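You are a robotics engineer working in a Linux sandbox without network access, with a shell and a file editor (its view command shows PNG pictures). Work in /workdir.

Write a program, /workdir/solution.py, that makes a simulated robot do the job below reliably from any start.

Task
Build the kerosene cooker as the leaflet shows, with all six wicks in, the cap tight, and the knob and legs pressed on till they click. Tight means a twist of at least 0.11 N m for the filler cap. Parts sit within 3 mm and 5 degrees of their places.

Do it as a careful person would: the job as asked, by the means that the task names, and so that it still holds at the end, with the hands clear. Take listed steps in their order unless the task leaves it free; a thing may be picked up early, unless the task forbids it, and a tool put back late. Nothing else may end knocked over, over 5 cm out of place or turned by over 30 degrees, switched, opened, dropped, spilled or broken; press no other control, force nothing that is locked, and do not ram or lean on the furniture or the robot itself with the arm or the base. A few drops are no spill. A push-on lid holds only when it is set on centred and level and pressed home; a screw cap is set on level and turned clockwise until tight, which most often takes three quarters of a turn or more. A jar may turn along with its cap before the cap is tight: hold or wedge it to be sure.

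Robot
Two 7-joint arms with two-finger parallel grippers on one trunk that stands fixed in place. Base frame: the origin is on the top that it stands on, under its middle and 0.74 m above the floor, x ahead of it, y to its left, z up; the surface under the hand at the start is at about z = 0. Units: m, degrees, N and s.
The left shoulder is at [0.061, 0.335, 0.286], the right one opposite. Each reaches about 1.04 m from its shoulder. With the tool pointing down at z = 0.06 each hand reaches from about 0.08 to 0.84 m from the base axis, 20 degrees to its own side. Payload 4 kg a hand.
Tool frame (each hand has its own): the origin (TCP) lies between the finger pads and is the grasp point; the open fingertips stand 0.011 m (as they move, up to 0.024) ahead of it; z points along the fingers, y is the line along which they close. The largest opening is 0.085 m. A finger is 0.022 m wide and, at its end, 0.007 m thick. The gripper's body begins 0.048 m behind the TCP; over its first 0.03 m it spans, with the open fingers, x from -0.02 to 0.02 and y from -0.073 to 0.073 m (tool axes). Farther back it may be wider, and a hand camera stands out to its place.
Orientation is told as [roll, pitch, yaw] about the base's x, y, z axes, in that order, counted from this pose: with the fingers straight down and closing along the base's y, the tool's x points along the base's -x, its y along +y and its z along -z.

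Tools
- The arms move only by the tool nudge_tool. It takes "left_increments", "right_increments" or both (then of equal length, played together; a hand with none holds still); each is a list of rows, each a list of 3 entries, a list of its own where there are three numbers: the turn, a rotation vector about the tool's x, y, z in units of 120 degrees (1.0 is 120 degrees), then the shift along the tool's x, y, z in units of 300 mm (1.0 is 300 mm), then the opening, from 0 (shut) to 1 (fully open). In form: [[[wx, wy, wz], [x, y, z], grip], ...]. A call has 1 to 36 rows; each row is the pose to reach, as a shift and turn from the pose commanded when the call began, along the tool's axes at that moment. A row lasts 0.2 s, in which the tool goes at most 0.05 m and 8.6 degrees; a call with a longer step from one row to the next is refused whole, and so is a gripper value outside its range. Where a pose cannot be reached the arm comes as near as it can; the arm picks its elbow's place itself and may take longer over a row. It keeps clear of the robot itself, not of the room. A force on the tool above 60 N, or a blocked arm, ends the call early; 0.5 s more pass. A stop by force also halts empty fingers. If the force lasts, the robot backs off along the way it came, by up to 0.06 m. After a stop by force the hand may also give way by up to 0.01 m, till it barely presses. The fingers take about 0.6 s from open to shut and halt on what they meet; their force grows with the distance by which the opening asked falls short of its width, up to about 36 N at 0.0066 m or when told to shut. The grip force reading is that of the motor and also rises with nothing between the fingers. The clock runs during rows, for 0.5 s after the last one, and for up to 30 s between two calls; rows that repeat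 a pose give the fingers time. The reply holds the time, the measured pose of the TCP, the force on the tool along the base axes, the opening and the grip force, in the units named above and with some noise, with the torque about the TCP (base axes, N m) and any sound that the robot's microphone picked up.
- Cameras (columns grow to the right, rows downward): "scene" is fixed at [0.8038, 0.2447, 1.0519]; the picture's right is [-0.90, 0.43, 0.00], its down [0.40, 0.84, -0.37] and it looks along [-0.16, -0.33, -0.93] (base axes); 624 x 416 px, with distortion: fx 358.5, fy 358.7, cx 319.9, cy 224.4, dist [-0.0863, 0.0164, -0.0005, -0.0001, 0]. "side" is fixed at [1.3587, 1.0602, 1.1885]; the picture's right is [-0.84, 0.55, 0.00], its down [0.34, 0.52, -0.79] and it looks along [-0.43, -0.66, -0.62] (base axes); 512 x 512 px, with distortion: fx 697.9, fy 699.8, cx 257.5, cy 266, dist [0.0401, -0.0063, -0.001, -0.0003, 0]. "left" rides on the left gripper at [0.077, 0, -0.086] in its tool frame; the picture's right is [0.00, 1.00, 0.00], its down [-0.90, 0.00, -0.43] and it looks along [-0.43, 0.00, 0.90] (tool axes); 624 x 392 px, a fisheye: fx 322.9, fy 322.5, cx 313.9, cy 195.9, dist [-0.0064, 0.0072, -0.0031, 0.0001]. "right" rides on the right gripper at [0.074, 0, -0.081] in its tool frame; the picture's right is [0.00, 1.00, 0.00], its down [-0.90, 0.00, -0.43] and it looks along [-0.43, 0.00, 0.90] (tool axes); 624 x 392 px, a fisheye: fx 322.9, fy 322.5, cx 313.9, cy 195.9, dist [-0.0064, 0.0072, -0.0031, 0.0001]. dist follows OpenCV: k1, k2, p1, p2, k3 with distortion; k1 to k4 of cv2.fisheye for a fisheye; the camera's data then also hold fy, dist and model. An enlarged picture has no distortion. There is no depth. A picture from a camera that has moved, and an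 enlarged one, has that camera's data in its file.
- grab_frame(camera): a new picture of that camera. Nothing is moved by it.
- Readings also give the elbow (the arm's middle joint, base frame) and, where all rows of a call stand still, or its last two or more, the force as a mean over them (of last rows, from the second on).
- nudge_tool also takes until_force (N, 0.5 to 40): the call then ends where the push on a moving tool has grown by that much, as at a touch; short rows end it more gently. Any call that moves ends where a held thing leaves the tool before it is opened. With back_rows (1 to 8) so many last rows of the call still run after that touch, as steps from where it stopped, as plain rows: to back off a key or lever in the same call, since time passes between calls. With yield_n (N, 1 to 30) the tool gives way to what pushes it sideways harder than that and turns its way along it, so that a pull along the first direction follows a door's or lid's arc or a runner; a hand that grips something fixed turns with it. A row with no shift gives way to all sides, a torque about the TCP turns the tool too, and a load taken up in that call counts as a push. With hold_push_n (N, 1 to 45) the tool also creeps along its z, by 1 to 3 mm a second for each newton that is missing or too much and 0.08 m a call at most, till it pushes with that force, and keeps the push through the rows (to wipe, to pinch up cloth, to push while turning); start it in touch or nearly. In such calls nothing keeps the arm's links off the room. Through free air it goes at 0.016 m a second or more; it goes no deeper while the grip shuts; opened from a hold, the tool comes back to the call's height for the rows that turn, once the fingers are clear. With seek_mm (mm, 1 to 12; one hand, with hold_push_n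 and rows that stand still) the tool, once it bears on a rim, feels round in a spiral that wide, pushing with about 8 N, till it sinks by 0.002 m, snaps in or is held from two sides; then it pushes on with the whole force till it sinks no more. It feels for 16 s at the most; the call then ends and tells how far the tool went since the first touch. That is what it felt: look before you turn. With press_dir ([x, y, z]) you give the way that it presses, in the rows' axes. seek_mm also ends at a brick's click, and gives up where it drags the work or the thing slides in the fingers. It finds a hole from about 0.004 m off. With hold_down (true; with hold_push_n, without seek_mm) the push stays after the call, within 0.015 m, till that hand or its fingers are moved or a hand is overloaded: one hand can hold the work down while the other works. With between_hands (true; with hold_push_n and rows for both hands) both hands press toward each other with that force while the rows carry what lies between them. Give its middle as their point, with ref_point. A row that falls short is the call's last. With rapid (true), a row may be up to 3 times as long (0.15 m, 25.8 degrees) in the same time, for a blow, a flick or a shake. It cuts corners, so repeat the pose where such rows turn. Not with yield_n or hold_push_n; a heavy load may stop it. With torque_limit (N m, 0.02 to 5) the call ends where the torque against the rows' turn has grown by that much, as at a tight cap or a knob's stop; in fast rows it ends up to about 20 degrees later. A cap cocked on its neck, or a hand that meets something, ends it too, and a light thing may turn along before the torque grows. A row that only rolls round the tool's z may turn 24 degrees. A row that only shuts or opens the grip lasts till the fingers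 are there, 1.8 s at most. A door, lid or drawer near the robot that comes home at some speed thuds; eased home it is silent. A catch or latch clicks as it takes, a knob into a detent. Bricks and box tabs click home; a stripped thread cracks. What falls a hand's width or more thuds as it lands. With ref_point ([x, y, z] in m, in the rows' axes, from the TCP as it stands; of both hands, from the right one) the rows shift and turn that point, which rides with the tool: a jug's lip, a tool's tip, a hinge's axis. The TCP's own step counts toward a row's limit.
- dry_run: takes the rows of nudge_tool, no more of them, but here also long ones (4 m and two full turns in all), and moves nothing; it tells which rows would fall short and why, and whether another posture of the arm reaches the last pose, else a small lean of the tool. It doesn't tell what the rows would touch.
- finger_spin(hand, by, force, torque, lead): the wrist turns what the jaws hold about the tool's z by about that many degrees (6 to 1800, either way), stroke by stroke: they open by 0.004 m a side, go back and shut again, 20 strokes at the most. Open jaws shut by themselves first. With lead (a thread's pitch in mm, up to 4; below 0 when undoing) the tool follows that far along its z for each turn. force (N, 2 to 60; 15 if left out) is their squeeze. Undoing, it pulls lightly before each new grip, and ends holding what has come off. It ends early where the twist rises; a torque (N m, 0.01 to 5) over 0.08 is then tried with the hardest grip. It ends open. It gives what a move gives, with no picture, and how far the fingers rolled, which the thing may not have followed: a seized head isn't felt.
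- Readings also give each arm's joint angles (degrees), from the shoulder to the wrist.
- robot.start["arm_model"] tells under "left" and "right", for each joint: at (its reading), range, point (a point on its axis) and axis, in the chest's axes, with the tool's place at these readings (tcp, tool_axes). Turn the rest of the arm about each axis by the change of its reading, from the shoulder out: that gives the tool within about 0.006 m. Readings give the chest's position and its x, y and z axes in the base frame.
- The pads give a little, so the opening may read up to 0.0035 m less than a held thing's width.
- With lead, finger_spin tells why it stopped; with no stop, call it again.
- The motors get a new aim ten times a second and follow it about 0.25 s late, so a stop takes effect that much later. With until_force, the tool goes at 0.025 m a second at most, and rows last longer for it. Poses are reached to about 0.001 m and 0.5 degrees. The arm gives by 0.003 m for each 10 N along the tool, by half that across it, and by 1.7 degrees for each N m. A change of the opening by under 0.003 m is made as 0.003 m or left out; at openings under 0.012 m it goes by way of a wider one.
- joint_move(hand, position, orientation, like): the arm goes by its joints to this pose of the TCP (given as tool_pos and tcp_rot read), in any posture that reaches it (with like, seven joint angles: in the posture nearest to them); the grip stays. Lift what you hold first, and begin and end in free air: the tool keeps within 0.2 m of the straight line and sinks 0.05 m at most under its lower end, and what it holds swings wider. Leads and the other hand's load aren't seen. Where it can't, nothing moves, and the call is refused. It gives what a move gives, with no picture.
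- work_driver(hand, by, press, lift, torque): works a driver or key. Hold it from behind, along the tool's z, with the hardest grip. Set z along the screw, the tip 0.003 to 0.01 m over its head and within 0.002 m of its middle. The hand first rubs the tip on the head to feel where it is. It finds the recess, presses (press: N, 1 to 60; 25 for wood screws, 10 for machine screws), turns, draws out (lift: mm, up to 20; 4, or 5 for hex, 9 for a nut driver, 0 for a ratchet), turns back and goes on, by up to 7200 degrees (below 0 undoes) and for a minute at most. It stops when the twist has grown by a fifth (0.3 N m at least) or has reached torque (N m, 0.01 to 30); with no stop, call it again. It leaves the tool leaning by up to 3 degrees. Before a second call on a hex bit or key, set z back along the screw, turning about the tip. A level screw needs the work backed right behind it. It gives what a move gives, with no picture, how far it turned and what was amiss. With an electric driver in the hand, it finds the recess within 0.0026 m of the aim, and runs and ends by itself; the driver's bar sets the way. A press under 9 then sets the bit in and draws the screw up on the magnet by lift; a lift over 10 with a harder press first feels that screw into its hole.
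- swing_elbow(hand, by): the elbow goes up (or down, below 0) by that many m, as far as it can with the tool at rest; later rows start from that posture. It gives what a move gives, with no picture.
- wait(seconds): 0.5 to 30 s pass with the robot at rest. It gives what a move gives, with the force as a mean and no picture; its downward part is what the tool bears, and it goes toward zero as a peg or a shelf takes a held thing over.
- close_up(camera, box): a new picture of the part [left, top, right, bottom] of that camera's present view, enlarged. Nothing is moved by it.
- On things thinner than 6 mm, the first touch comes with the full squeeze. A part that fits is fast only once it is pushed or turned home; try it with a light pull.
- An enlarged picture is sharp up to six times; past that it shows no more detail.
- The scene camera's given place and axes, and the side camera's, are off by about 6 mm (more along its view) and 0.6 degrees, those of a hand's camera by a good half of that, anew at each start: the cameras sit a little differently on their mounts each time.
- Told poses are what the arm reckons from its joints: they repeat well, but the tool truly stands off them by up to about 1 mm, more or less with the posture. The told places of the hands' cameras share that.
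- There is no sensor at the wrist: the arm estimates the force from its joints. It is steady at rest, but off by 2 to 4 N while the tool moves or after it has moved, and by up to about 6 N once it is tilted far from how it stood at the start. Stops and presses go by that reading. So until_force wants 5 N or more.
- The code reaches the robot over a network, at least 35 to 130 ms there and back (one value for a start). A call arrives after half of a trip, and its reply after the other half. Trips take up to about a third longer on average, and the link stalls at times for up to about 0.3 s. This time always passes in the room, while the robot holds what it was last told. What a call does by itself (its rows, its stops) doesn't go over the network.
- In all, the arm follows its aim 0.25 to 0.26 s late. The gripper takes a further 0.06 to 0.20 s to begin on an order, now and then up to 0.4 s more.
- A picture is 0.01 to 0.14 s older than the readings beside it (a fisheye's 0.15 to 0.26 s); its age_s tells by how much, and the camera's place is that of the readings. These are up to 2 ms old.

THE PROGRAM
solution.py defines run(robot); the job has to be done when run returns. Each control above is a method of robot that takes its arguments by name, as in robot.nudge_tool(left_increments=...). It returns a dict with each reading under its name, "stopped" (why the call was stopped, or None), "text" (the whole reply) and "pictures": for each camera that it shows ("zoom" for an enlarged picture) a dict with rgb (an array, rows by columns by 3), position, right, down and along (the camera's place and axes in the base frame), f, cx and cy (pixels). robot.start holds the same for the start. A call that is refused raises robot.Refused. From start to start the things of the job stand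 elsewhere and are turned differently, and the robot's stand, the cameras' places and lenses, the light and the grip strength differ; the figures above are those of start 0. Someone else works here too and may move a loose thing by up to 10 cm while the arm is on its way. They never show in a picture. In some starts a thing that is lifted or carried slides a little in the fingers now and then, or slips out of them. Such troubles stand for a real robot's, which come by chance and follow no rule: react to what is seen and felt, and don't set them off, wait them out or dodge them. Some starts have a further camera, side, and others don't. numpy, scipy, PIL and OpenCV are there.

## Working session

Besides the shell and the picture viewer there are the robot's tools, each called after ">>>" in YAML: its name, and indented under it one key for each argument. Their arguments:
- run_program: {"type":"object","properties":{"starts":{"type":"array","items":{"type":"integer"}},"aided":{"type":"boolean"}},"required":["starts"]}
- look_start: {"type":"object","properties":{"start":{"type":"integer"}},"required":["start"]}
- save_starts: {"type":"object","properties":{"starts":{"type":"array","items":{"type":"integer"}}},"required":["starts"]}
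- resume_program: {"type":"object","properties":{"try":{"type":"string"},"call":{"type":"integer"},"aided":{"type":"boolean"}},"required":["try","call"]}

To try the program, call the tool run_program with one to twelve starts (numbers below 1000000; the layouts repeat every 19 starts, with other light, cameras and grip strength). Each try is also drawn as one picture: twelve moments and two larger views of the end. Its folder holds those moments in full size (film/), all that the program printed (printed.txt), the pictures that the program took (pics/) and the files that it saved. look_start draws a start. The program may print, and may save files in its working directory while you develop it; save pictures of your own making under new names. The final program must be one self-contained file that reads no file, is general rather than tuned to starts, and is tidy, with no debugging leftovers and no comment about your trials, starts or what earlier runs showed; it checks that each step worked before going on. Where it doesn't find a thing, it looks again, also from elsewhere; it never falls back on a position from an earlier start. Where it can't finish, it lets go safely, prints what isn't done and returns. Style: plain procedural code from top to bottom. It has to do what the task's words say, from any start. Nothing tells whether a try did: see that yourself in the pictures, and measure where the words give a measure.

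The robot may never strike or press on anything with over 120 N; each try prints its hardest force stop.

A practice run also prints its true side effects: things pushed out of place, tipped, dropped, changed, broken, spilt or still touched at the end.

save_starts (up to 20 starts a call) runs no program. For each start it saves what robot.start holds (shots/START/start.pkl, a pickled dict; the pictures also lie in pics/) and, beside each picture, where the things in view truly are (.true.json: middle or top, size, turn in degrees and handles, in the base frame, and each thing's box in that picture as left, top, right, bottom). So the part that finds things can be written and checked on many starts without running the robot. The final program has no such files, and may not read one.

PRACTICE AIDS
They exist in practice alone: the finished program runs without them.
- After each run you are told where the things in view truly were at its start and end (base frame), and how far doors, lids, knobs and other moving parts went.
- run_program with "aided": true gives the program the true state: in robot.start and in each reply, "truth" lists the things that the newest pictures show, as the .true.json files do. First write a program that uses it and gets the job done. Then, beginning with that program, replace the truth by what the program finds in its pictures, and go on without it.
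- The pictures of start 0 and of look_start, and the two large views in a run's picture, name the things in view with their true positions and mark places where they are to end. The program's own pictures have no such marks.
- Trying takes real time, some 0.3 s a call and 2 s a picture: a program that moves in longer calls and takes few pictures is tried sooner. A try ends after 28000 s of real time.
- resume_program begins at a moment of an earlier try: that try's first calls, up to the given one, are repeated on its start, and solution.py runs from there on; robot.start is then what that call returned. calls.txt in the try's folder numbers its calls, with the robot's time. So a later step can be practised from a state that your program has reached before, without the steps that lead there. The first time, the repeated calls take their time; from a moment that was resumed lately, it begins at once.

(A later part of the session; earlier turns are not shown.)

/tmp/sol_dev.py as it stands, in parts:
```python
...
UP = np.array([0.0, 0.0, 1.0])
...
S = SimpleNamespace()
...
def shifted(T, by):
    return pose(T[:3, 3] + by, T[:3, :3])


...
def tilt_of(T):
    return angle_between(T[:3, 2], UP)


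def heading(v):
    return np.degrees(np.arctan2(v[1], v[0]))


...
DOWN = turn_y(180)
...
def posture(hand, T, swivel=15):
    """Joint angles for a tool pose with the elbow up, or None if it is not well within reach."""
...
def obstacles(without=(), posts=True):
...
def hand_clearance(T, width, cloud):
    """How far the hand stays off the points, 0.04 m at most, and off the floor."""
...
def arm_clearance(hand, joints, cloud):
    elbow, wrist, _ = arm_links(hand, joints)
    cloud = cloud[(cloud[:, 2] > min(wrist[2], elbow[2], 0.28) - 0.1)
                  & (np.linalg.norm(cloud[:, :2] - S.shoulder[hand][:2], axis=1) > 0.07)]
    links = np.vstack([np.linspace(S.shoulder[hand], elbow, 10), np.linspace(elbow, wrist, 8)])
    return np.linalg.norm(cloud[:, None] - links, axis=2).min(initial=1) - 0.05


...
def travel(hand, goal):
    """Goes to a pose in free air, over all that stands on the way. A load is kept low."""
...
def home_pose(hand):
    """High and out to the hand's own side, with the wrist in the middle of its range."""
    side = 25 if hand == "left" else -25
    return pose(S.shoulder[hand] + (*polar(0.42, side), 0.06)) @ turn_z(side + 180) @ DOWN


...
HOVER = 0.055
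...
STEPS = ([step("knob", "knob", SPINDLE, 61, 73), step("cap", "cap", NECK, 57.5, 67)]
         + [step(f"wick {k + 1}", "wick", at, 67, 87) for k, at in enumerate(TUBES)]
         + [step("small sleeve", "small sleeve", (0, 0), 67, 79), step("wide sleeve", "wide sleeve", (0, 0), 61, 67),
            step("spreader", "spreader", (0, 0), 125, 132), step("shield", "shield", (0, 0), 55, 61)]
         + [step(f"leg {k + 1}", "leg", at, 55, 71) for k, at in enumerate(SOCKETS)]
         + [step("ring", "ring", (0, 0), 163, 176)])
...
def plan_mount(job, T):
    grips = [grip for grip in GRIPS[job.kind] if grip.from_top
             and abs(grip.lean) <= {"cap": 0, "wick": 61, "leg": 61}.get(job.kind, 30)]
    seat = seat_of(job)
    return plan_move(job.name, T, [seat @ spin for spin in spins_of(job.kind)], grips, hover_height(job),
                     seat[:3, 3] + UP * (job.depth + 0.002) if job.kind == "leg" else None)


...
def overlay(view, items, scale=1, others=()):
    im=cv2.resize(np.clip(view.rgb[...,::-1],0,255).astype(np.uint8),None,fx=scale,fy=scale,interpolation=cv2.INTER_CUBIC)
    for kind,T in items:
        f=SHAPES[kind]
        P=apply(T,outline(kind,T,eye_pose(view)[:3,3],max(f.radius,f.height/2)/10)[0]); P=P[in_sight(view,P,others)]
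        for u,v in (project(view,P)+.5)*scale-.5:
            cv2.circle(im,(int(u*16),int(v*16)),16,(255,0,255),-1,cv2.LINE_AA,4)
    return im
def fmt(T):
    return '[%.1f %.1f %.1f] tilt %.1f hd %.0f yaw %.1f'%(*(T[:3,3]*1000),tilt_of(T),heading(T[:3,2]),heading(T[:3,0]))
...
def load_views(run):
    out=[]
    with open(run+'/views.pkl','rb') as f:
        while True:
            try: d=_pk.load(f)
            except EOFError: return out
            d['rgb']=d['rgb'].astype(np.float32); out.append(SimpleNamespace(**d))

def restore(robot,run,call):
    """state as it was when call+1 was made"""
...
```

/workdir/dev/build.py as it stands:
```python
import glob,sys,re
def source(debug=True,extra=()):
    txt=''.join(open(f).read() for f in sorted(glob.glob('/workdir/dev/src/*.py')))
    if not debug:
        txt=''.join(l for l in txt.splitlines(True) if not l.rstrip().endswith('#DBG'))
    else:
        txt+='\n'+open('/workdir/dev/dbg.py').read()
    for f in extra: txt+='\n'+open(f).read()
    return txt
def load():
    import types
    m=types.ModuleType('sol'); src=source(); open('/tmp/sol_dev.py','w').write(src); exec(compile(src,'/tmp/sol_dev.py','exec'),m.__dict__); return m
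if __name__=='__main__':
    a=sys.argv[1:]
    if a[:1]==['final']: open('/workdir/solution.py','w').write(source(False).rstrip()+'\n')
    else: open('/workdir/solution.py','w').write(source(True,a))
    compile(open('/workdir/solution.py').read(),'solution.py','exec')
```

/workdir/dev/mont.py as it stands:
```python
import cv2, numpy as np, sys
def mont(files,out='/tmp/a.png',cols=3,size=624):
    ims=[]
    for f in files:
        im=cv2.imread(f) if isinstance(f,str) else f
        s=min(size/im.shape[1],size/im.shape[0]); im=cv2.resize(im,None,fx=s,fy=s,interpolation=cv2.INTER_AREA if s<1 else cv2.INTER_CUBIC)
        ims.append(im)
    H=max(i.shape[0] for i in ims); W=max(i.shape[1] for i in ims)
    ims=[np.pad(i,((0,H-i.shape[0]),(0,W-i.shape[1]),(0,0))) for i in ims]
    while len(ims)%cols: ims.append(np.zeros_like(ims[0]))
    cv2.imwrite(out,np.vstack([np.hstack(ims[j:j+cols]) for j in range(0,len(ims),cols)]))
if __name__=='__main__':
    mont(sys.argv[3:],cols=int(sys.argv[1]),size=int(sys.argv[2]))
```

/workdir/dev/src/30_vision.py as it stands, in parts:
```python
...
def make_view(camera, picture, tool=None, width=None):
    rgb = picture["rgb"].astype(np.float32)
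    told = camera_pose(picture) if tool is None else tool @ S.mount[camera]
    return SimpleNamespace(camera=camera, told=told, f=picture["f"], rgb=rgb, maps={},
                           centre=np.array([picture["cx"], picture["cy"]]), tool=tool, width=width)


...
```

>>> run_program:
  starts: [0,1,9,17,5]
  aided: true

```text
start 0: the program ran to its end; ended at 585 s after 282 calls; force stops 0; side effects: none; picture: runs/014_start0/film.png
truly, at the start (base frame, m): cooker tank middle [0.609, -0.059, 0.044], turned -110.0 degrees; wick middle [0.664, 0.151, 0.029], turned 86.0 degrees; wick middle [0.667, 0.191, 0.029], turned 86.0 degrees; wick middle [0.67, 0.231, 0.029], turned 86.0 degrees; wick middle [0.673, 0.271, 0.029], turned 86.0 degrees; wick middle [0.676, 0.311, 0.029], turned 86.0 degrees; wick middle [0.678, 0.351, 0.029], turned 86.0 degrees; small flame sleeve middle [0.668, -0.494, 0.042], turned 123.0 degrees; wide flame sleeve middle [0.556, -0.289, 0.047], turned 89.0 degrees; heat shield middle [0.548, -0.475, 0.059], turned 78.0 degrees; flame spreader middle [0.672, -0.368, 0.022], turned 89.0 degrees; pan ring middle [0.487, 0.218, 0.023], turned 174.0 degrees; filler cap middle [0.673, -0.254, 0.018], turned -152.0 degrees; wick knob middle [0.593, 0.34, 0.018], turned -119.0 degrees; cooker leg middle [0.448, -0.438, 0.07], turned 89.0 degrees; cooker leg middle [0.449, -0.368, 0.07], turned 89.0 degrees
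truly, at the end (base frame, m): cooker tank middle [0.607, -0.059, 0.044], turned -110.0 degrees; wick middle [0.573, -0.066, 0.087], turned 66.0 degrees; wick middle [0.596, -0.091, 0.087], turned 65.0 degrees; wick middle [0.629, -0.085, 0.087], turned 51.0 degrees; wick middle [0.641, -0.054, 0.087], turned 51.0 degrees; wick middle [0.619, -0.027, 0.087], turned 43.0 degrees; wick middle [0.585, -0.033, 0.087], turned 66.0 degrees; small flame sleeve middle [0.606, -0.059, 0.1], turned 131.0 degrees; wide flame sleeve middle [0.606, -0.059, 0.099], turned 104.0 degrees; heat shield middle [0.607, -0.059, 0.105], turned 152.0 degrees; flame spreader middle [0.607, -0.059, 0.138], turned 139.0 degrees; pan ring middle [0.6, -0.065, 0.177], turned 130.0 degrees; filler cap middle [0.528, -0.03, 0.066], turned -111.0 degrees; wick knob middle [0.621, -0.143, 0.07], turned -124.0 degrees; cooker leg middle [0.542, -0.114, 0.116], turned 83.0 degrees; cooker leg middle [0.687, -0.088, 0.116], turned 53.0 degrees
the cooker is built

start 1: the program ran to its end; ended at 357 s after 131 calls; force stops 10, the hardest at 83 N; side effects: wick raiser on the floor; picture: runs/014_start1/film.png
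truly, at the start (base frame, m): cooker tank middle [0.54, 0.027, 0.044], turned 139.0 degrees; wick middle [0.458, 0.263, 0.029], turned 144.0 degrees; wick middle [0.426, 0.286, 0.029], turned 144.0 degrees; wick middle [0.393, 0.31, 0.029], turned 144.0 degrees; wick middle [0.361, 0.333, 0.029], turned 144.0 degrees; wick middle [0.328, 0.357, 0.029], turned 144.0 degrees; wick middle [0.296, 0.38, 0.029], turned 144.0 degrees; small flame sleeve middle [0.865, -0.166, 0.042], turned 29.0 degrees; wide flame sleeve middle [0.625, -0.158, 0.047], turned 112.0 degrees; heat shield middle [0.8, -0.294, 0.059], turned 123.0 degrees; flame spreader middle [0.819, -0.088, 0.02], turned 8.0 degrees; pan ring middle [0.303, 0.185, 0.023], turned 144.0 degrees; filler cap middle [0.684, -0.047, 0.018], turned 51.0 degrees; wick knob middle [0.119, 0.182, 0.018], turned -124.0 degrees; cooker leg middle [0.68, -0.338, 0.07], turned 135.0 degrees; cooker leg middle [0.631, -0.288, 0.07], turned 135.0 degrees
truly, at the end (base frame, m): cooker tank middle [0.582, 0.086, 0.044], turned 122.0 degrees; wick middle [0.398, 0.54, 0.029], turned 176.0 degrees; wick middle [0.359, 0.549, 0.029], turned 158.0 degrees; wick middle [0.32, 0.557, 0.029], turned 180.0 degrees; wick middle [0.281, 0.566, 0.029], turned 157.0 degrees; wick middle [0.242, 0.574, 0.029], turned 157.0 degrees; wick middle [0.203, 0.583, 0.029], turned 139.0 degrees; small flame sleeve middle [0.865, -0.166, 0.042], turned 29.0 degrees; wide flame sleeve middle [0.625, -0.158, 0.047], turned 112.0 degrees; heat shield middle [0.8, -0.294, 0.059], turned 123.0 degrees; flame spreader middle [0.819, -0.088, 0.02], turned 8.0 degrees; pan ring middle [0.288, 0.402, 0.023], turned 167.0 degrees; filler cap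 middle [0.684, -0.047, 0.018], turned 51.0 degrees; wick knob middle [0.693, 1.156, -0.729], turned -142.0 degrees; cooker leg middle [0.68, -0.338, 0.07], turned 135.0 degrees; cooker leg middle [0.631, -0.288, 0.07], turned 135.0 degrees
the arm did not get there
the arm did not get there
the arm did not get there
the arm did not get there
the arm did not get there
the arm did not get there
the arm did not get there
the knob is not where it was
stopped: the knob is nowhere to be seen; not done: knob, cap, wick 1, wick 2, wick 3, wick 4, wick 5, wick 6, small sleeve, wide sleeve, spreader, shield, leg 1, leg 2, leg 3, ring

start 9: the program ran to its end; ended at 728 s after 339 calls; force stops 0; side effects: none; picture: runs/014_start9/film.png
truly, at the start (base frame, m): cooker tank middle [0.476, -0.005, 0.044], turned 98.0 degrees; wick middle [0.619, 0.194, 0.029], turned 83.0 degrees; wick middle [0.623, 0.234, 0.029], turned 83.0 degrees; wick middle [0.628, 0.274, 0.029], turned 83.0 degrees; wick middle [0.633, 0.314, 0.029], turned 83.0 degrees; wick middle [0.637, 0.353, 0.029], turned 83.0 degrees; wick middle [0.642, 0.393, 0.029], turned 83.0 degrees; small flame sleeve middle [0.632, -0.427, 0.042], turned -148.0 degrees; wide flame sleeve middle [0.502, -0.241, 0.047], turned 94.0 degrees; heat shield middle [0.506, -0.389, 0.059], turned 94.0 degrees; flame spreader middle [0.624, -0.261, 0.022], turned -140.0 degrees; pan ring middle [0.401, 0.392, 0.023], turned -146.0 degrees; filler cap middle [0.406, -0.133, 0.009], turned 151.0 degrees; wick knob middle [0.602, 0.428, 0.018], turned -138.0 degrees; cooker leg middle [0.406, -0.397, 0.07], turned 94.0 degrees; cooker leg middle [0.402, -0.327, 0.07], turned 94.0 degrees
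truly, at the end (base frame, m): cooker tank middle [0.477, -0.005, 0.044], turned 98.0 degrees; wick middle [0.507, -0.018, 0.087], turned 61.0 degrees; wick middle [0.48, -0.038, 0.087], turned 43.0 degrees; wick middle [0.45, -0.026, 0.087], turned 46.0 degrees; wick middle [0.444, 0.008, 0.087], turned 43.0 degrees; wick middle [0.473, 0.029, 0.087], turned 46.0 degrees; wick middle [0.503, 0.015, 0.087], turned 17.0 degrees; small flame sleeve middle [0.476, -0.006, 0.1], turned -142.0 degrees; wide flame sleeve middle [0.477, -0.006, 0.099], turned 116.0 degrees; heat shield middle [0.477, -0.005, 0.105], turned 88.0 degrees; flame spreader middle [0.476, -0.005, 0.138], turned -103.0 degrees; pan ring middle [0.481, -0.013, 0.177], turned -142.0 degrees; filler cap middle [0.56, 0.006, 0.066], turned 99.0 degrees; wick knob middle [0.425, 0.062, 0.07], turned 178.0 degrees; cooker leg middle [0.528, -0.073, 0.116], turned 57.0 degrees; cooker leg middle [0.392, -0.016, 0.116], turned 177.0 degrees
the cap has been set down for a new grip
the cap has been set down for a new grip
the small sleeve slipped out of the fingers
the small sleeve is not where it was
the ring is not where it was
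the cooker is built

start 17: the program ran to its end; ended at 788 s after 355 calls; force stops 0; side effects: none; picture: runs/014_start17/film.png
truly, at the start (base frame, m): cooker tank middle [0.494, 0.045, 0.044], turned 88.0 degrees; wick middle [0.611, 0.257, 0.029], turned 87.0 degrees; wick middle [0.613, 0.297, 0.029], turned 87.0 degrees; wick middle [0.615, 0.337, 0.029], turned 87.0 degrees; wick middle [0.617, 0.377, 0.029], turned 87.0 degrees; wick middle [0.619, 0.417, 0.029], turned 87.0 degrees; wick middle [0.621, 0.457, 0.029], turned 87.0 degrees; small flame sleeve middle [0.663, -0.413, 0.025], turned -169.0 degrees; wide flame sleeve middle [0.484, -0.14, 0.047], turned -5.0 degrees; heat shield middle [0.524, -0.311, 0.059], turned 97.0 degrees; flame spreader middle [0.645, -0.209, 0.022], turned -138.0 degrees; pan ring middle [0.461, 0.345, 0.023], turned 87.0 degrees; filler cap middle [0.381, -0.074, 0.009], turned -66.0 degrees; wick knob middle [0.429, 0.47, 0.018], turned 150.0 degrees; cooker leg middle [0.425, -0.325, 0.07], turned 97.0 degrees; cooker leg middle [0.416, -0.256, 0.07], turned 97.0 degrees
truly, at the end (base frame, m): cooker tank middle [0.488, 0.046, 0.044], turned 89.0 degrees; wick middle [0.518, 0.029, 0.087], turned 86.0 degrees; wick middle [0.489, 0.012, 0.087], turned 86.0 degrees; wick middle [0.459, 0.03, 0.087], turned 71.0 degrees; wick middle [0.46, 0.063, 0.087], turned 71.0 degrees; wick middle [0.489, 0.081, 0.087], turned 72.0 degrees; wick middle [0.518, 0.063, 0.087], turned 73.0 degrees; small flame sleeve middle [0.489, 0.047, 0.1], turned 63.0 degrees; wide flame sleeve middle [0.489, 0.046, 0.099], turned 1.0 degrees; heat shield middle [0.489, 0.047, 0.105], turned 142.0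 degrees; flame spreader middle [0.488, 0.047, 0.138], turned -95.0 degrees; pan ring middle [0.479, 0.045, 0.177], turned 90.0 degrees; filler cap middle [0.572, 0.045, 0.066], turned -130.0 degrees; wick knob middle [0.447, 0.12, 0.07], turned 129.0 degrees; cooker leg middle [0.53, -0.028, 0.116], turned 66.0 degrees; cooker leg middle [0.403, 0.047, 0.116], turned 156.0 degrees
the cap has been set down for a new grip
the cap has been set down for a new grip
the small sleeve has been set down for a new grip
the cooker is built

start 5: the program ran to its end; ended at 614 s after 284 calls; force stops 0; side effects: none; picture: runs/014_start5/film.png
truly, at the start (base frame, m): cooker tank middle [0.528, -0.06, 0.044], turned 92.0 degrees; wick middle [0.67, 0.161, 0.029], turned 92.0 degrees; wick middle [0.669, 0.201, 0.029], turned 92.0 degrees; wick middle [0.668, 0.241, 0.029], turned 92.0 degrees; wick middle [0.667, 0.281, 0.029], turned 92.0 degrees; wick middle [0.665, 0.321, 0.029], turned 92.0 degrees; wick middle [0.664, 0.361, 0.029], turned 92.0 degrees; small flame sleeve middle [0.456, -0.217, 0.042], turned 108.0 degrees; wide flame sleeve middle [0.547, -0.274, 0.047], turned 88.0 degrees; heat shield middle [0.572, -0.473, 0.059], turned 107.0 degrees; flame spreader middle [0.717, -0.344, 0.019], turned -3.0 degrees; pan ring middle [0.503, 0.202, 0.023], turned 14.0 degrees; filler cap middle [0.692, -0.259, 0.018], turned 124.0 degrees; wick knob middle [0.457, 0.368, 0.018], turned 135.0 degrees; cooker leg middle [0.436, -0.42, 0.07], turned 88.0 degrees; cooker leg middle [0.438, -0.351, 0.07], turned 88.0 degrees
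truly, at the end (base frame, m): cooker tank middle [0.527, -0.061, 0.044], turned 92.0 degrees; wick middle [0.558, -0.077, 0.087], turned 94.0 degrees; wick middle [0.528, -0.095, 0.087], turned 93.0 degrees; wick middle [0.499, -0.078, 0.087], turned 79.0 degrees; wick middle [0.497, -0.045, 0.087], turned 78.0 degrees; wick middle [0.527, -0.027, 0.087], turned 78.0 degrees; wick middle [0.557, -0.043, 0.087], turned 94.0 degrees; small flame sleeve middle [0.527, -0.061, 0.1], turned 88.0 degrees; wide flame sleeve middle [0.527, -0.06, 0.099], turned 99.0 degrees; heat shield middle [0.528, -0.06, 0.105], turned -177.0 degrees; flame spreader middle [0.527, -0.06, 0.138], turned 75.0 degrees; pan ring middle [0.532, -0.053, 0.177], turned -28.0 degrees; filler cap middle [0.611, -0.058, 0.066], turned 151.0 degrees; wick knob middle [0.483, 0.012, 0.07], turned 74.0 degrees; cooker leg middle [0.572, -0.133, 0.116], turned 59.0 degrees; cooker leg middle [0.442, -0.063, 0.116], turned 148.0 degrees
the spreader lies otherwise than planned
the cooker is built
```

```bash
cd /workdir/runs/014_start1 && cut -c1-220 notes.txt | sed -n 14,45p; grep -n "" trace.txt | sed -n 14,34p | cut -c1-330
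```

```text
[22 t66 r110 v8] tank [0.74] [541.6 25.4 6.5] tilt 0.3 hd 176 yaw 48.2
[24 t70 r116 v9] tank [0.78] [545.1 27.8 4.6] tilt 0.2 hd -103 yaw 48.2
[26 t74 r121 v10] tank [0.75] [540.1 31.4 5.8] tilt 0.3 hd -57 yaw 48.2
[26 t74 r121 v10] calibration left [ 0.38  2.31  6.17 -0.07  0.22 -0.18 -3.25 -2.46  0.05  0.24] [[0.23, 0.05, -0.15, 0.1, 0.01, 0.05], [-0.13, -0.07, 0.1, -0.02, -0.01, -0.05], [-0.01, -0.17, -0.01, 0.08, -0.03, 0.02], 
[30 t81 r131 v12] wick 0.532 0.628 [-114.9 -0.1 9.3] tilt 0.0 hd 148 yaw 0.0
[30 t81 r134 v12] ring 0.531 [308.4 193.8 9.1] tilt 0.0 hd -87 yaw 54.1
[30 t81 r138 v12] knob 0.903 [118.9 184.1 9.0] tilt 0.0 hd -64 yaw -0.1
[30 t81 r138 v12] take knob right lean 0 True cost 0.785
[34 t99 r160 v12] again: the arm did not get there
[34 t99 r160 v12] take knob right lean 0 True cost 1.014
[37 t107 r170 v12] again: the arm did not get there
[37 t107 r170 v12] take knob right lean 0 True cost 1.012
[40 t115 r179 v12] again: the arm did not get there
[40 t115 r180 v12] take knob right lean 0 True cost 1.012
[43 t123 r190 v12] again: the arm did not get there
[43 t123 r190 v12] take knob right lean 0 True cost 1.01
[46 t132 r203 v12] again: the arm did not get there
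[46 t132 r203 v12] take knob right lean 0 True cost 1.01
[49 t142 r216 v12] again: the arm did not get there
[49 t142 r216 v12] take knob right lean 0 True cost 1.013
[52 t152 r233 v12] again: the arm did not get there
[52 t152 r233 v12] take knob right lean 0 True cost 1.013
[54 t158 r244 v13] second look knob 0.025 -0.155 [130.0 187.3 9.0] tilt 0.0 hd 62 yaw -0.0
[54 t158 r244 v13] again: the knob is not where it was
[62 t178 r280 v15] find knob 0.13 [-8.5 200.3 11.5] tilt 89.9 hd 98 yaw 98.5
[62 t178 r280 v15] find knob 0.12 [183.1 223.6 20.4] tilt 89.9 hd -92 yaw -92.3
[62 t178 r280 v15] find knob 0.096 [93.5 41.0 0.0] tilt 0.0 hd -24 yaw -0.0
[66 t187 r295 v17] find knob 0.34 [135.9 22.8 11.5] tilt 90.0 hd -3 yaw 176.6
[71 t202 r317 v19] examine knob -0.106 0.132 [136.8 44.5 11.5] tilt 89.9 hd -41 yaw -40.8
[71 t202 r317 v19] find knob 0.282 [399.3 35.3 11.5] tilt 90.0 hd 55 yaw 55.4
[76 t215 r338 v21] examine knob -0.196 0.017 [390.4 57.9 -0.0] tilt 0.0 hd -70 yaw -0.0
[76 t215 r338 v21] find knob 0.277 [384.8 138.8 9.0] tilt 0.0 hd 71 yaw -0.0
14:23 t70.3 nudge_tool left n15 {} p[500.6  31.  231.1] rot[0.1, -0.1, 172.7] F[-0.9, 2.0, -1.2] M[-0.45, -0.11, -0.04] w85.2 g0 j7 -27 sw 1 []
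15:25 t74.1 nudge_tool left n14 {} p[532.3   4.2 165.8] rot[-0.2, 14.9, -117.5] F[-0.8, 1.5, -1.8] M[-0.28, 0.09, 0.15] w85.2 g0 j7 -99 sw -16 []
16:27 t77.5 nudge_tool left n12 {} p[228.  180.8 332.9] rot[0.2, 15.2, -149.7] F[-0.6, 1.7, -1.1] M[-0.19, 0.09, 0.05] w85.2 g0 j7 -98 sw 2 []
17:29 t80.6 nudge_tool left n12 {} p[314.5 220.7 348.6] rot[-0.2, 0.1, -90.2] F[-2.0, 0.7, -2.6] M[-0.24, -0.34, 0.05] w85.2 g0 j7 -116 sw 4 []
18:31 t90.1 nudge_tool left n13 {} p[439.7 508.3 345.3] rot[0.1, 0.0, -155.1] F[-0.4, 1.6, -2.8] M[-0.36, -0.14, 0.11] w85.2 g0 j7 11 sw -14 []
19:32 t93.6 nudge_tool right n25 {} p[ 293.3 -160.6  263.6] rot[2.4, 0.3, -126.7] F[0.4, -0.7, 5.5] M[0.01, 0.09, 0.02] w41.7 g0 j7 14 sw 0 ['stops so far: 1, the hardest at 64 N', 'stopped in row 14 (right hand): the force on the tool passed its limit at 64 N (the readings are from after the stop); the commanded pose is now the
20:33 t94.7 nudge_tool right n3 {} p[ 292.8 -160.9  338.6] rot[2.6, 0.4, -127.1] F[-0.8, -0.2, -0.1] M[0.02, -0.08, 0.06] w36.0 g1 j7 15 sw -1 ['stops so far: 1, the hardest at 64 N']
21:34 t99.0 joint_move right n0 {'hand': 'right'} p[ 440.5 -507.4  345.8] rot[0.0, -0.2, 155.1] F[1.3, 0.9, 0.0] M[-0.1, 0.26, 0.11] w35.5 g0 j7 -10 sw 14 ['stops so far: 1, the hardest at 64 N']
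22:35 t102.8 nudge_tool right n25 {} p[ 282.8 -151.5  249.5] rot[-0.5, 0.7, -124.6] F[0.2, -0.2, 1.2] M[-0.13, 0.23, 0.17] w35.5 g0 j7 11 sw 8 ['stops so far: 2, the hardest at 66 N', 'stopped in row 14 (right hand): the force on the tool passed its limit at 66 N (the readings are from after the stop); the commanded pose is now 
23:36 t104.2 nudge_tool right n4 {} p[ 283.  -151.8  340.9] rot[-0.1, 0.8, -124.8] F[0.7, 0.2, -1.1] M[-0.05, 0.06, 0.03] w35.5 g0 j7 27 sw -9 ['stops so far: 2, the hardest at 66 N']
24:37 t107.0 joint_move right n0 {'hand': 'right'} p[ 440.9 -508.1  345.4] rot[-0.1, 0.0, 155.1] F[1.1, 1.7, 1.2] M[-0.39, 0.34, 0.04] w35.5 g0 j7 -10 sw 14 ['stops so far: 2, the hardest at 66 N']
25:38 t110.7 nudge_tool right n25 {} p[ 274.7 -151.4  243.4] rot[-0.7, -0.2, -125.1] F[-0.2, -1.0, 2.4] M[0.16, 0.05, 0.14] w35.5 g0 j7 8 sw 9 ['stops so far: 3, the hardest at 66 N', 'stopped in row 14 (right hand): the force on the tool passed its limit at 60 N (the readings are from after the stop); the commanded pose is now 
26:39 t112.1 nudge_tool right n4 {} p[ 275.4 -151.4  339.9] rot[-0.6, 0.0, -125.6] F[0.7, -1.0, -0.5] M[0.1, 0.08, -0.01] w35.5 g0 j7 28 sw -11 ['stops so far: 3, the hardest at 66 N']
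27:40 t114.7 joint_move right n0 {'hand': 'right'} p[ 441.  -507.9  345.3] rot[0.0, -0.1, 154.8] F[0.5, -0.1, 0.4] M[-0.07, 0.2, -0.01] w35.5 g0 j7 -10 sw 14 ['stops so far: 3, the hardest at 66 N']
28:41 t118.7 nudge_tool right n25 {} p[ 275.3 -135.1  242.5] rot[-1.8, 1.8, -121.3] F[-0.3, 0.3, 0.8] M[-0.16, 0.05, 0.05] w35.5 g0 j7 10 sw 11 ['stops so far: 4, the hardest at 71 N', 'stopped in row 15 (right hand): the force on the tool passed its limit at 71 N (the readings are from after the stop); the commanded pose is now
29:42 t120.1 nudge_tool right n4 {} p[ 275.8 -135.1  340.3] rot[-1.0, 1.7, -121.5] F[0.7, 0.3, 0.0] M[-0.02, 0.07, 0.03] w35.5 g0 j7 29 sw -10 ['stops so far: 4, the hardest at 71 N']
30:43 t122.8 joint_move right n0 {'hand': 'right'} p[ 440.7 -508.3  345.4] rot[0.0, 0.0, 155.0] F[0.6, 0.9, 0.7] M[-0.14, 0.15, 0.08] w35.5 g0 j7 -10 sw 14 ['stops so far: 4, the hardest at 71 N']
31:44 t127.4 nudge_tool right n25 {} p[239.3 -43.7 188.8] rot[-1.4, 3.6, -102.5] F[1.8, -2.3, 1.0] M[0.24, 0.35, 0.05] w35.5 g0 j7 -6 sw 25 ['stops so far: 5, the hardest at 77 N', 'stopped in row 17 (right hand): the force on the tool passed its limit at 77 N (the readings are from after the stop); the commanded pose is now the
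32:45 t129.1 nudge_tool right n6 {} p[239.1 -42.7 341.2] rot[-0.6, 2.6, -102.5] F[0.8, -1.0, 0.5] M[0.1, 0.09, -0.01] w35.5 g0 j7 8 sw 17 ['stops so far: 5, the hardest at 77 N']
33:46 t131.9 joint_move right n0 {'hand': 'right'} p[ 441.  -507.5  345.3] rot[-0.1, -0.1, 155.0] F[1.9, -0.6, -0.4] M[0.16, 0.34, 0.14] w35.5 g0 j7 -10 sw 14 ['stops so far: 5, the hardest at 77 N']
34:47 t136.8 nudge_tool right n25 {} p[220.8   3.2 171.4] rot[-2.0, 3.3, -92.2] F[0.4, -1.5, 0.4] M[0.17, 0.06, -0.02] w35.5 g0 j7 -6 sw 30 ['stops so far: 6, the hardest at 77 N', 'stopped in row 19 (right hand): the force on the tool passed its limit at 64 N (the readings are from after the stop); the commanded pose is now the
```

View /workdir/runs/014_start1/film.png

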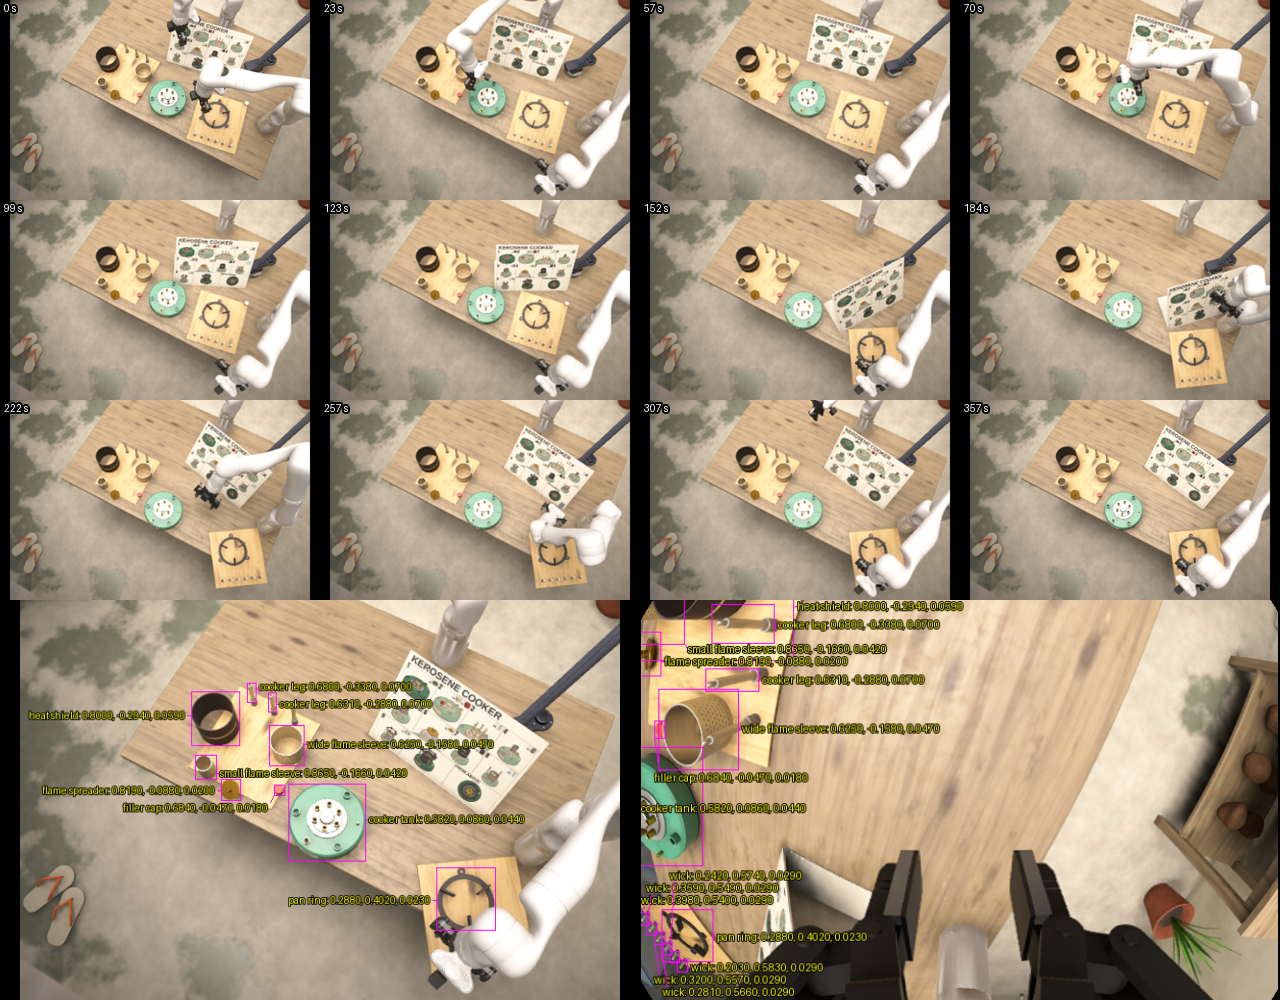

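```bash
cd /workdir/dev && head -3 ../runs/014_start1/notes.txt | cut -c1-200; cat show.py; cat > t22.py <<'E'
import build,pickle,sys
M=build.load(); globals().update(M.__dict__)
for r in sys.argv[1:]:
    V=load_views('/workdir/runs/'+r)
    v=V[12]
    print(r,{k:fmt(T) for k,(kind,T) in v.things.items() if kind in('leaflet','board','tank')})
E
python3 t22.py 014_start1 014_start0; python3 show.py 014_start1 2 620 0 1
```

```text
[5 t15 r22 v0] layout 0.302 1.24 0.684
[7 t23 r33 v1] tank [0.69, 0.51, 0.62, 0.51, 0.61, 0.51] [542.3 25.3 4.0] tilt 0.1 hd 25 yaw 48.5
[9 t28 r39 v2] tank [0.7] [539.6 22.1 3.6] tilt 0.1 hd -41 yaw 48.6
import build,sys; globals().update(build.load().__dict__)
from mont import mont
# show.py RUN COLS SIZE v1 v2 ... : overlays the state noted at the NEXT view (suffix r = raw)
V=load_views('/workdir/runs/'+sys.argv[1]); ims=[]
for a in sys.argv[4:]:
    i=int(a.rstrip('rn')); v=V[i]; n=V[min(i+1,len(V)-1)] if a.endswith('n') else v
    S.mount_error=v.mount_error; S.held={}
    items=[] if a.endswith('r') else [kT for k,kT in n.things.items() if k not in [h['name'] for h in v.held.values()]]+[(h['kind'],v.tool@n.held.get(k,h)['pose']) for k,h in v.held.items() if k==v.camera]
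    im=overlay(v,items); cv2.putText(im,a,(5,20),0,.7,(0,0,255),2); ims.append(im)
mont(ims,cols=int(sys.argv[2]),size=int(sys.argv[3]))
014_start1 {'tank': '[539.8 27.3 0.0] tilt 0.0 hd 0 yaw 48.4', 'left board': '[315.0 230.0 0.0] tilt 0.0 hd 0 yaw -124.8', 'right board': '[713.0 -201.9 -0.1] tilt 0.0 hd 53 yaw -135.0', 'leaflet': '[300.1 -88.9 0.0] tilt 0.0 hd 0 yaw 54.9'}
014_start0 {'tank': '[610.7 -58.9 0.1] tilt 0.0 hd 0 yaw 159.7', 'left board': '[564.0 245.0 0.0] tilt 0.0 hd 0 yaw -3.3', 'right board': '[567.0 -368.0 -0.0] tilt 0.0 hd -121 yaw -1.3', 'leaflet': '[364.0 -3.3 0.0] tilt 0.0 hd 0 yaw 2.9'}
```

View /tmp/a.png

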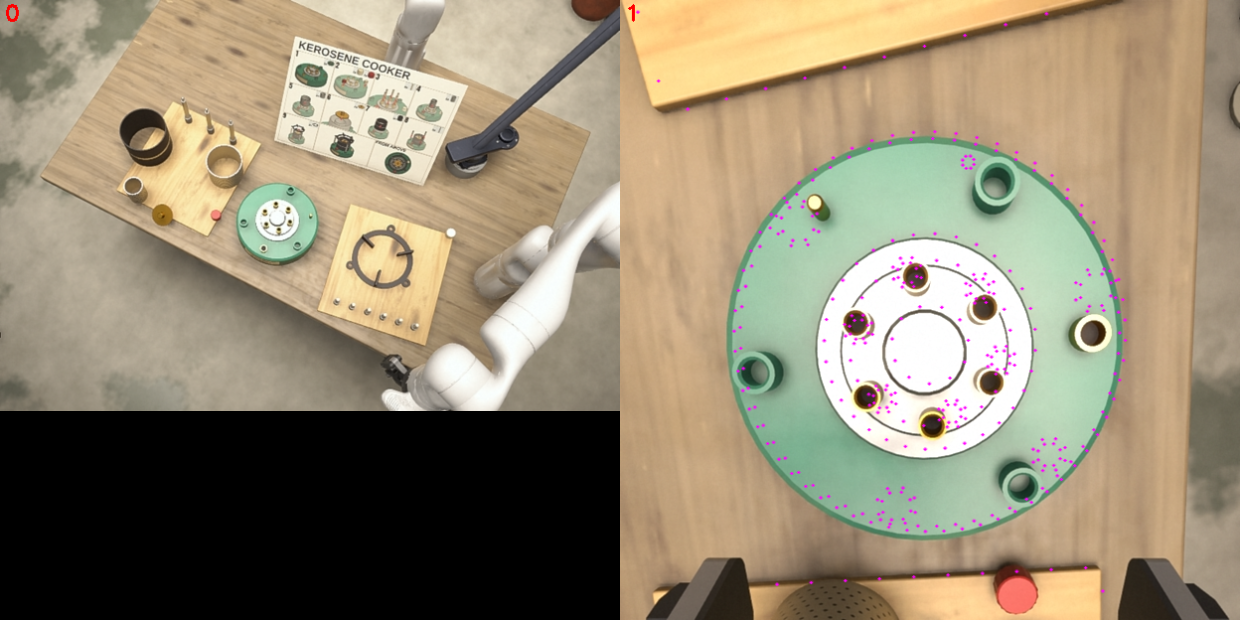

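```bash
cd /workdir/dev && python3 show.py 014_start1 1 700 0n; cat > t23.py <<'E'
import build,pickle,sys
M=build.load(); globals().update(M.__dict__)
import ast
run='014_start1'
print(open('/workdir/runs/'+run+'/calls.txt').read().split('\n')[31][:1500])
E
python3 t23.py; sed -n 18,19p ../runs/014_start1/trace.txt | cut -c150-700
```

```text
32 93.6 s nudge_tool

ar: 1, the hardest at 64 N', 'stopped in row 14 (right hand): the force on the tool passed its limit at 64 N (the readings are from after the stop); the commanded pose is now the measured one']
```

View /tmp/a.png

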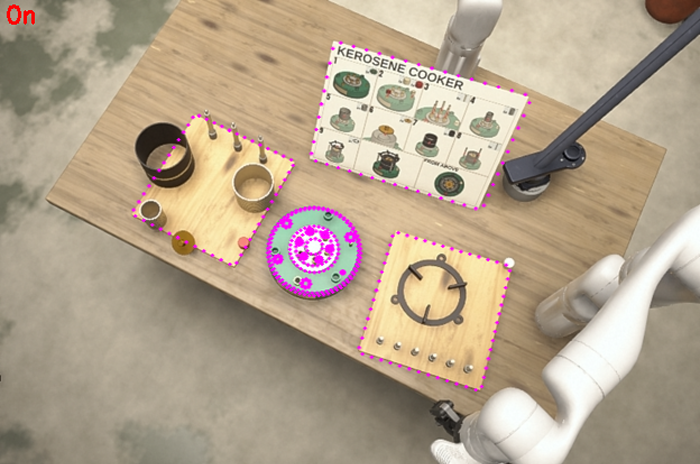

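```bash
cd /workdir/dev && cat > t23.py <<'E'
import build,pickle,sys,re
M=build.load(); globals().update(M.__dict__)
run='014_start1'
st=pickle.load(open('/workdir/shots/1/start.pkl','rb'))
rb=SimpleNamespace(start=st)
restore(rb,run,30)
del S.robot
home=home_pose('right')
q=posture('right',home)
S.reading['right_tool_pos']=home[:3,3].tolist()
S.reading['right_tcp_rot']=Rotation.from_matrix((home@DOWN)[:3,:3]).as_euler('xyz',degrees=True).tolist()
S.reading['right_joint angles']=q.tolist()
plan=plan_mount(STEPS[0],S.things['knob'][1])
print(plan.hand,fmt(plan.pick))
S.opening['right']=plan.width
def fake(hand,path,**o):
    cloud=obstacles(posts=False)
    for i,T in enumerate(path):
        j=posture(hand,T)
        print(i+1,np.round(T[:3,3]*1000),'tilt %.0f'%(180-tilt_of(T)),'hd %.0f'%heading(T[:3,0]),np.round(hand_clearance(T,.085,cloud)[0]*1000), None if j is None else round(arm_clearance(hand,j,obstacles())*1000))
    raise SystemExit
M.play=fake
travel('right',shifted(plan.pick,UP*HOVER))
E
python3 t23.py
```

```text
right [118.9 184.1 35.6] tilt 180.0 hd 116 yaw 130.7
1 [ 434. -494.  341.] tilt 0 hd -22 40.0 135
2 [ 426. -476.  334.] tilt 0 hd -18 40.0 135
3 [ 411. -444.  322.] tilt 0 hd -11 40.0 135
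4 [ 397. -412.  311.] tilt 1 hd -4 40.0 135
5 [ 382. -381.  299.] tilt 1 hd 3 31.0 135
6 [ 367. -349.  287.] tilt 1 hd 10 20.0 135
7 [ 352. -318.  285.] tilt 1 hd 17 21.0 135
8 [ 338. -286.  285.] tilt 1 hd 24 17.0 135
9 [ 323. -254.  285.] tilt 1 hd 31 16.0 135
10 [ 308. -223.  285.] tilt 1 hd 38 29.0 135
11 [ 293. -191.  266.] tilt 1 hd 45 38.0 135
12 [ 279. -159.  246.] tilt 1 hd 52 40.0 135
13 [ 264. -128.  225.] tilt 1 hd 59 40.0 135
14 [249. -96. 205.] tilt 1 hd 67 40.0 135
15 [235. -64. 184.] tilt 1 hd 74 40.0 135
16 [220. -33. 171.] tilt 1 hd 81 40.0 117
17 [205.  -1. 159.] tilt 1 hd 88 40.0 98
18 [190.  30. 147.] tilt 1 hd 95 40.0 83
19 [176.  62. 136.] tilt 1 hd 103 40.0 70
20 [161.  94. 124.] tilt 0 hd 110 40.0 61
21 [146. 125. 112.] tilt 0 hd 117 40.0 52
22 [131. 157. 101.] tilt 0 hd 124 40.0 43
23 [123. 175.  94.] tilt 0 hd 129 40.0 39
24 [119. 184.  91.] tilt 0 hd 131 40.0 37
25 [119. 184.  91.] tilt 0 hd 131 40.0 37
```

```bash
cd /workdir/runs/014_start1 && ls film pics | head -40; python3 - <<'E'
import cv2,glob,numpy as np
f=sorted(glob.glob('film/*'))
print([(x,cv2.imread(x).shape) for x in f[:2]])
ims=[cv2.imread(x) for x in (f[2],f[4],f[5],f[6])]
cv2.imwrite('/tmp/a.png',np.vstack([np.hstack(ims[:2]),np.hstack(ims[2:])]))
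E
```

```text
film:
00_0s.png
01_23s.png
02_57s.png
03_70s.png
04_99s.png
05_123s.png
06_152s.png
07_184s.png
08_222s.png
09_257s.png
10_307s.png
11_357s.png

pics:
000_left.json
000_left.png
000_right.json
000_right.png
000_scene.json
000_scene.png
000_side.json
000_side.png
007_zoom.json
007_zoom.png
010_zoom.json
010_zoom.png
012_zoom.json
012_zoom.png
015_zoom.json
015_zoom.png
017_zoom.json
017_zoom.png
020_zoom.json
020_zoom.png
022_zoom.json
022_zoom.png
027_zoom.json
027_zoom.png
029_zoom.json
[('film/00_0s.png', (400, 640, 3)), ('film/01_23s.png', (400, 640, 3))]
```

View /tmp/a.png

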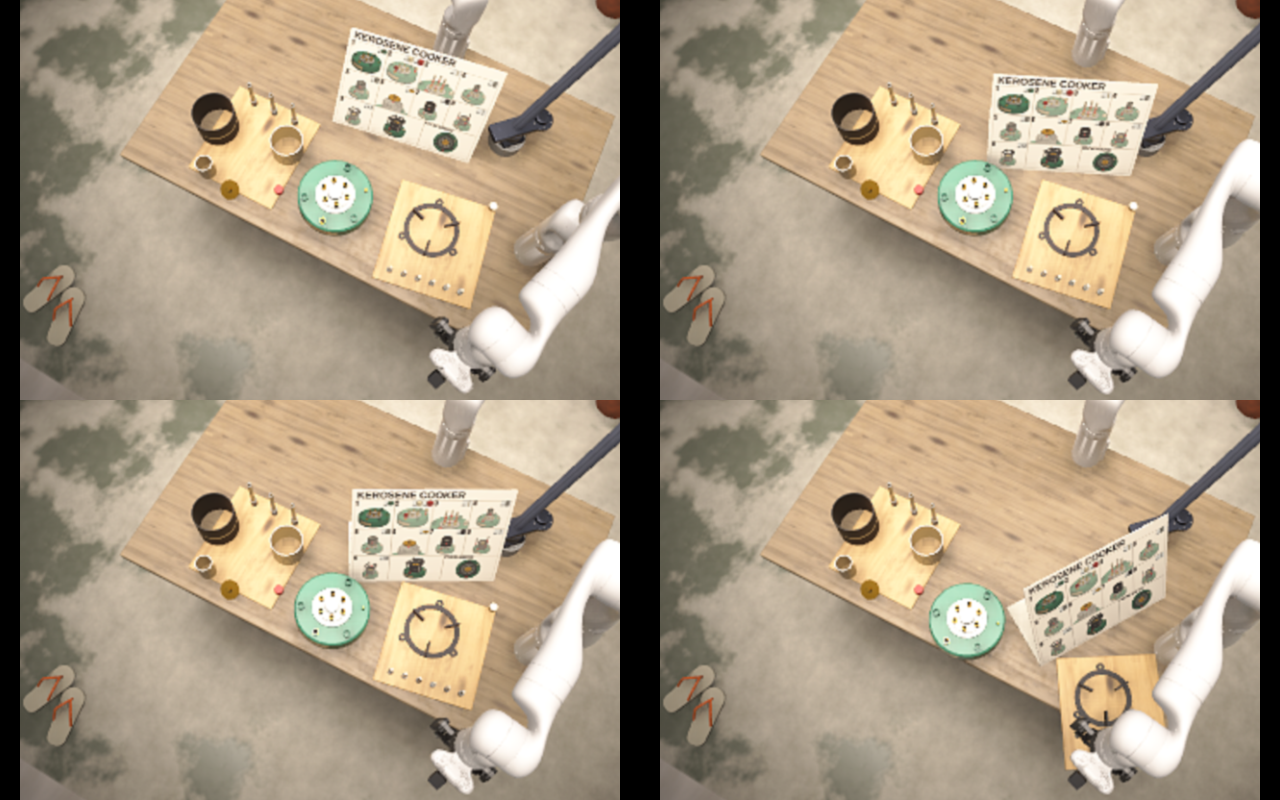

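```bash
cd /workdir/dev && cat > t24.py <<'E'
import build,pickle,sys,re
M=build.load(); globals().update(M.__dict__)
from mont import mont
ims=[]
for r in sys.argv[1:]:
    n=int(r.split('start')[1])
    V=load_views('/workdir/runs/'+r); T=V[12].things['leaflet'][1]
    st=pickle.load(open('/workdir/shots/%d/start.pkl'%n,'rb'))
    if 'side' not in st['pictures']: continue
    p=st['pictures']['side']; S.mount_error={'side':np.eye(4)}
    v=make_view('side',p)
    ims.append(overlay(v,[('leaflet',T),V[12].things['tank'],V[12].things['left board'],V[12].things['right board']],2))
mont(ims,cols=2,size=640)
E
python3 t24.py 014_start1 014_start0 014_start9 014_start5 014_start17
```

```text
(no output)
```

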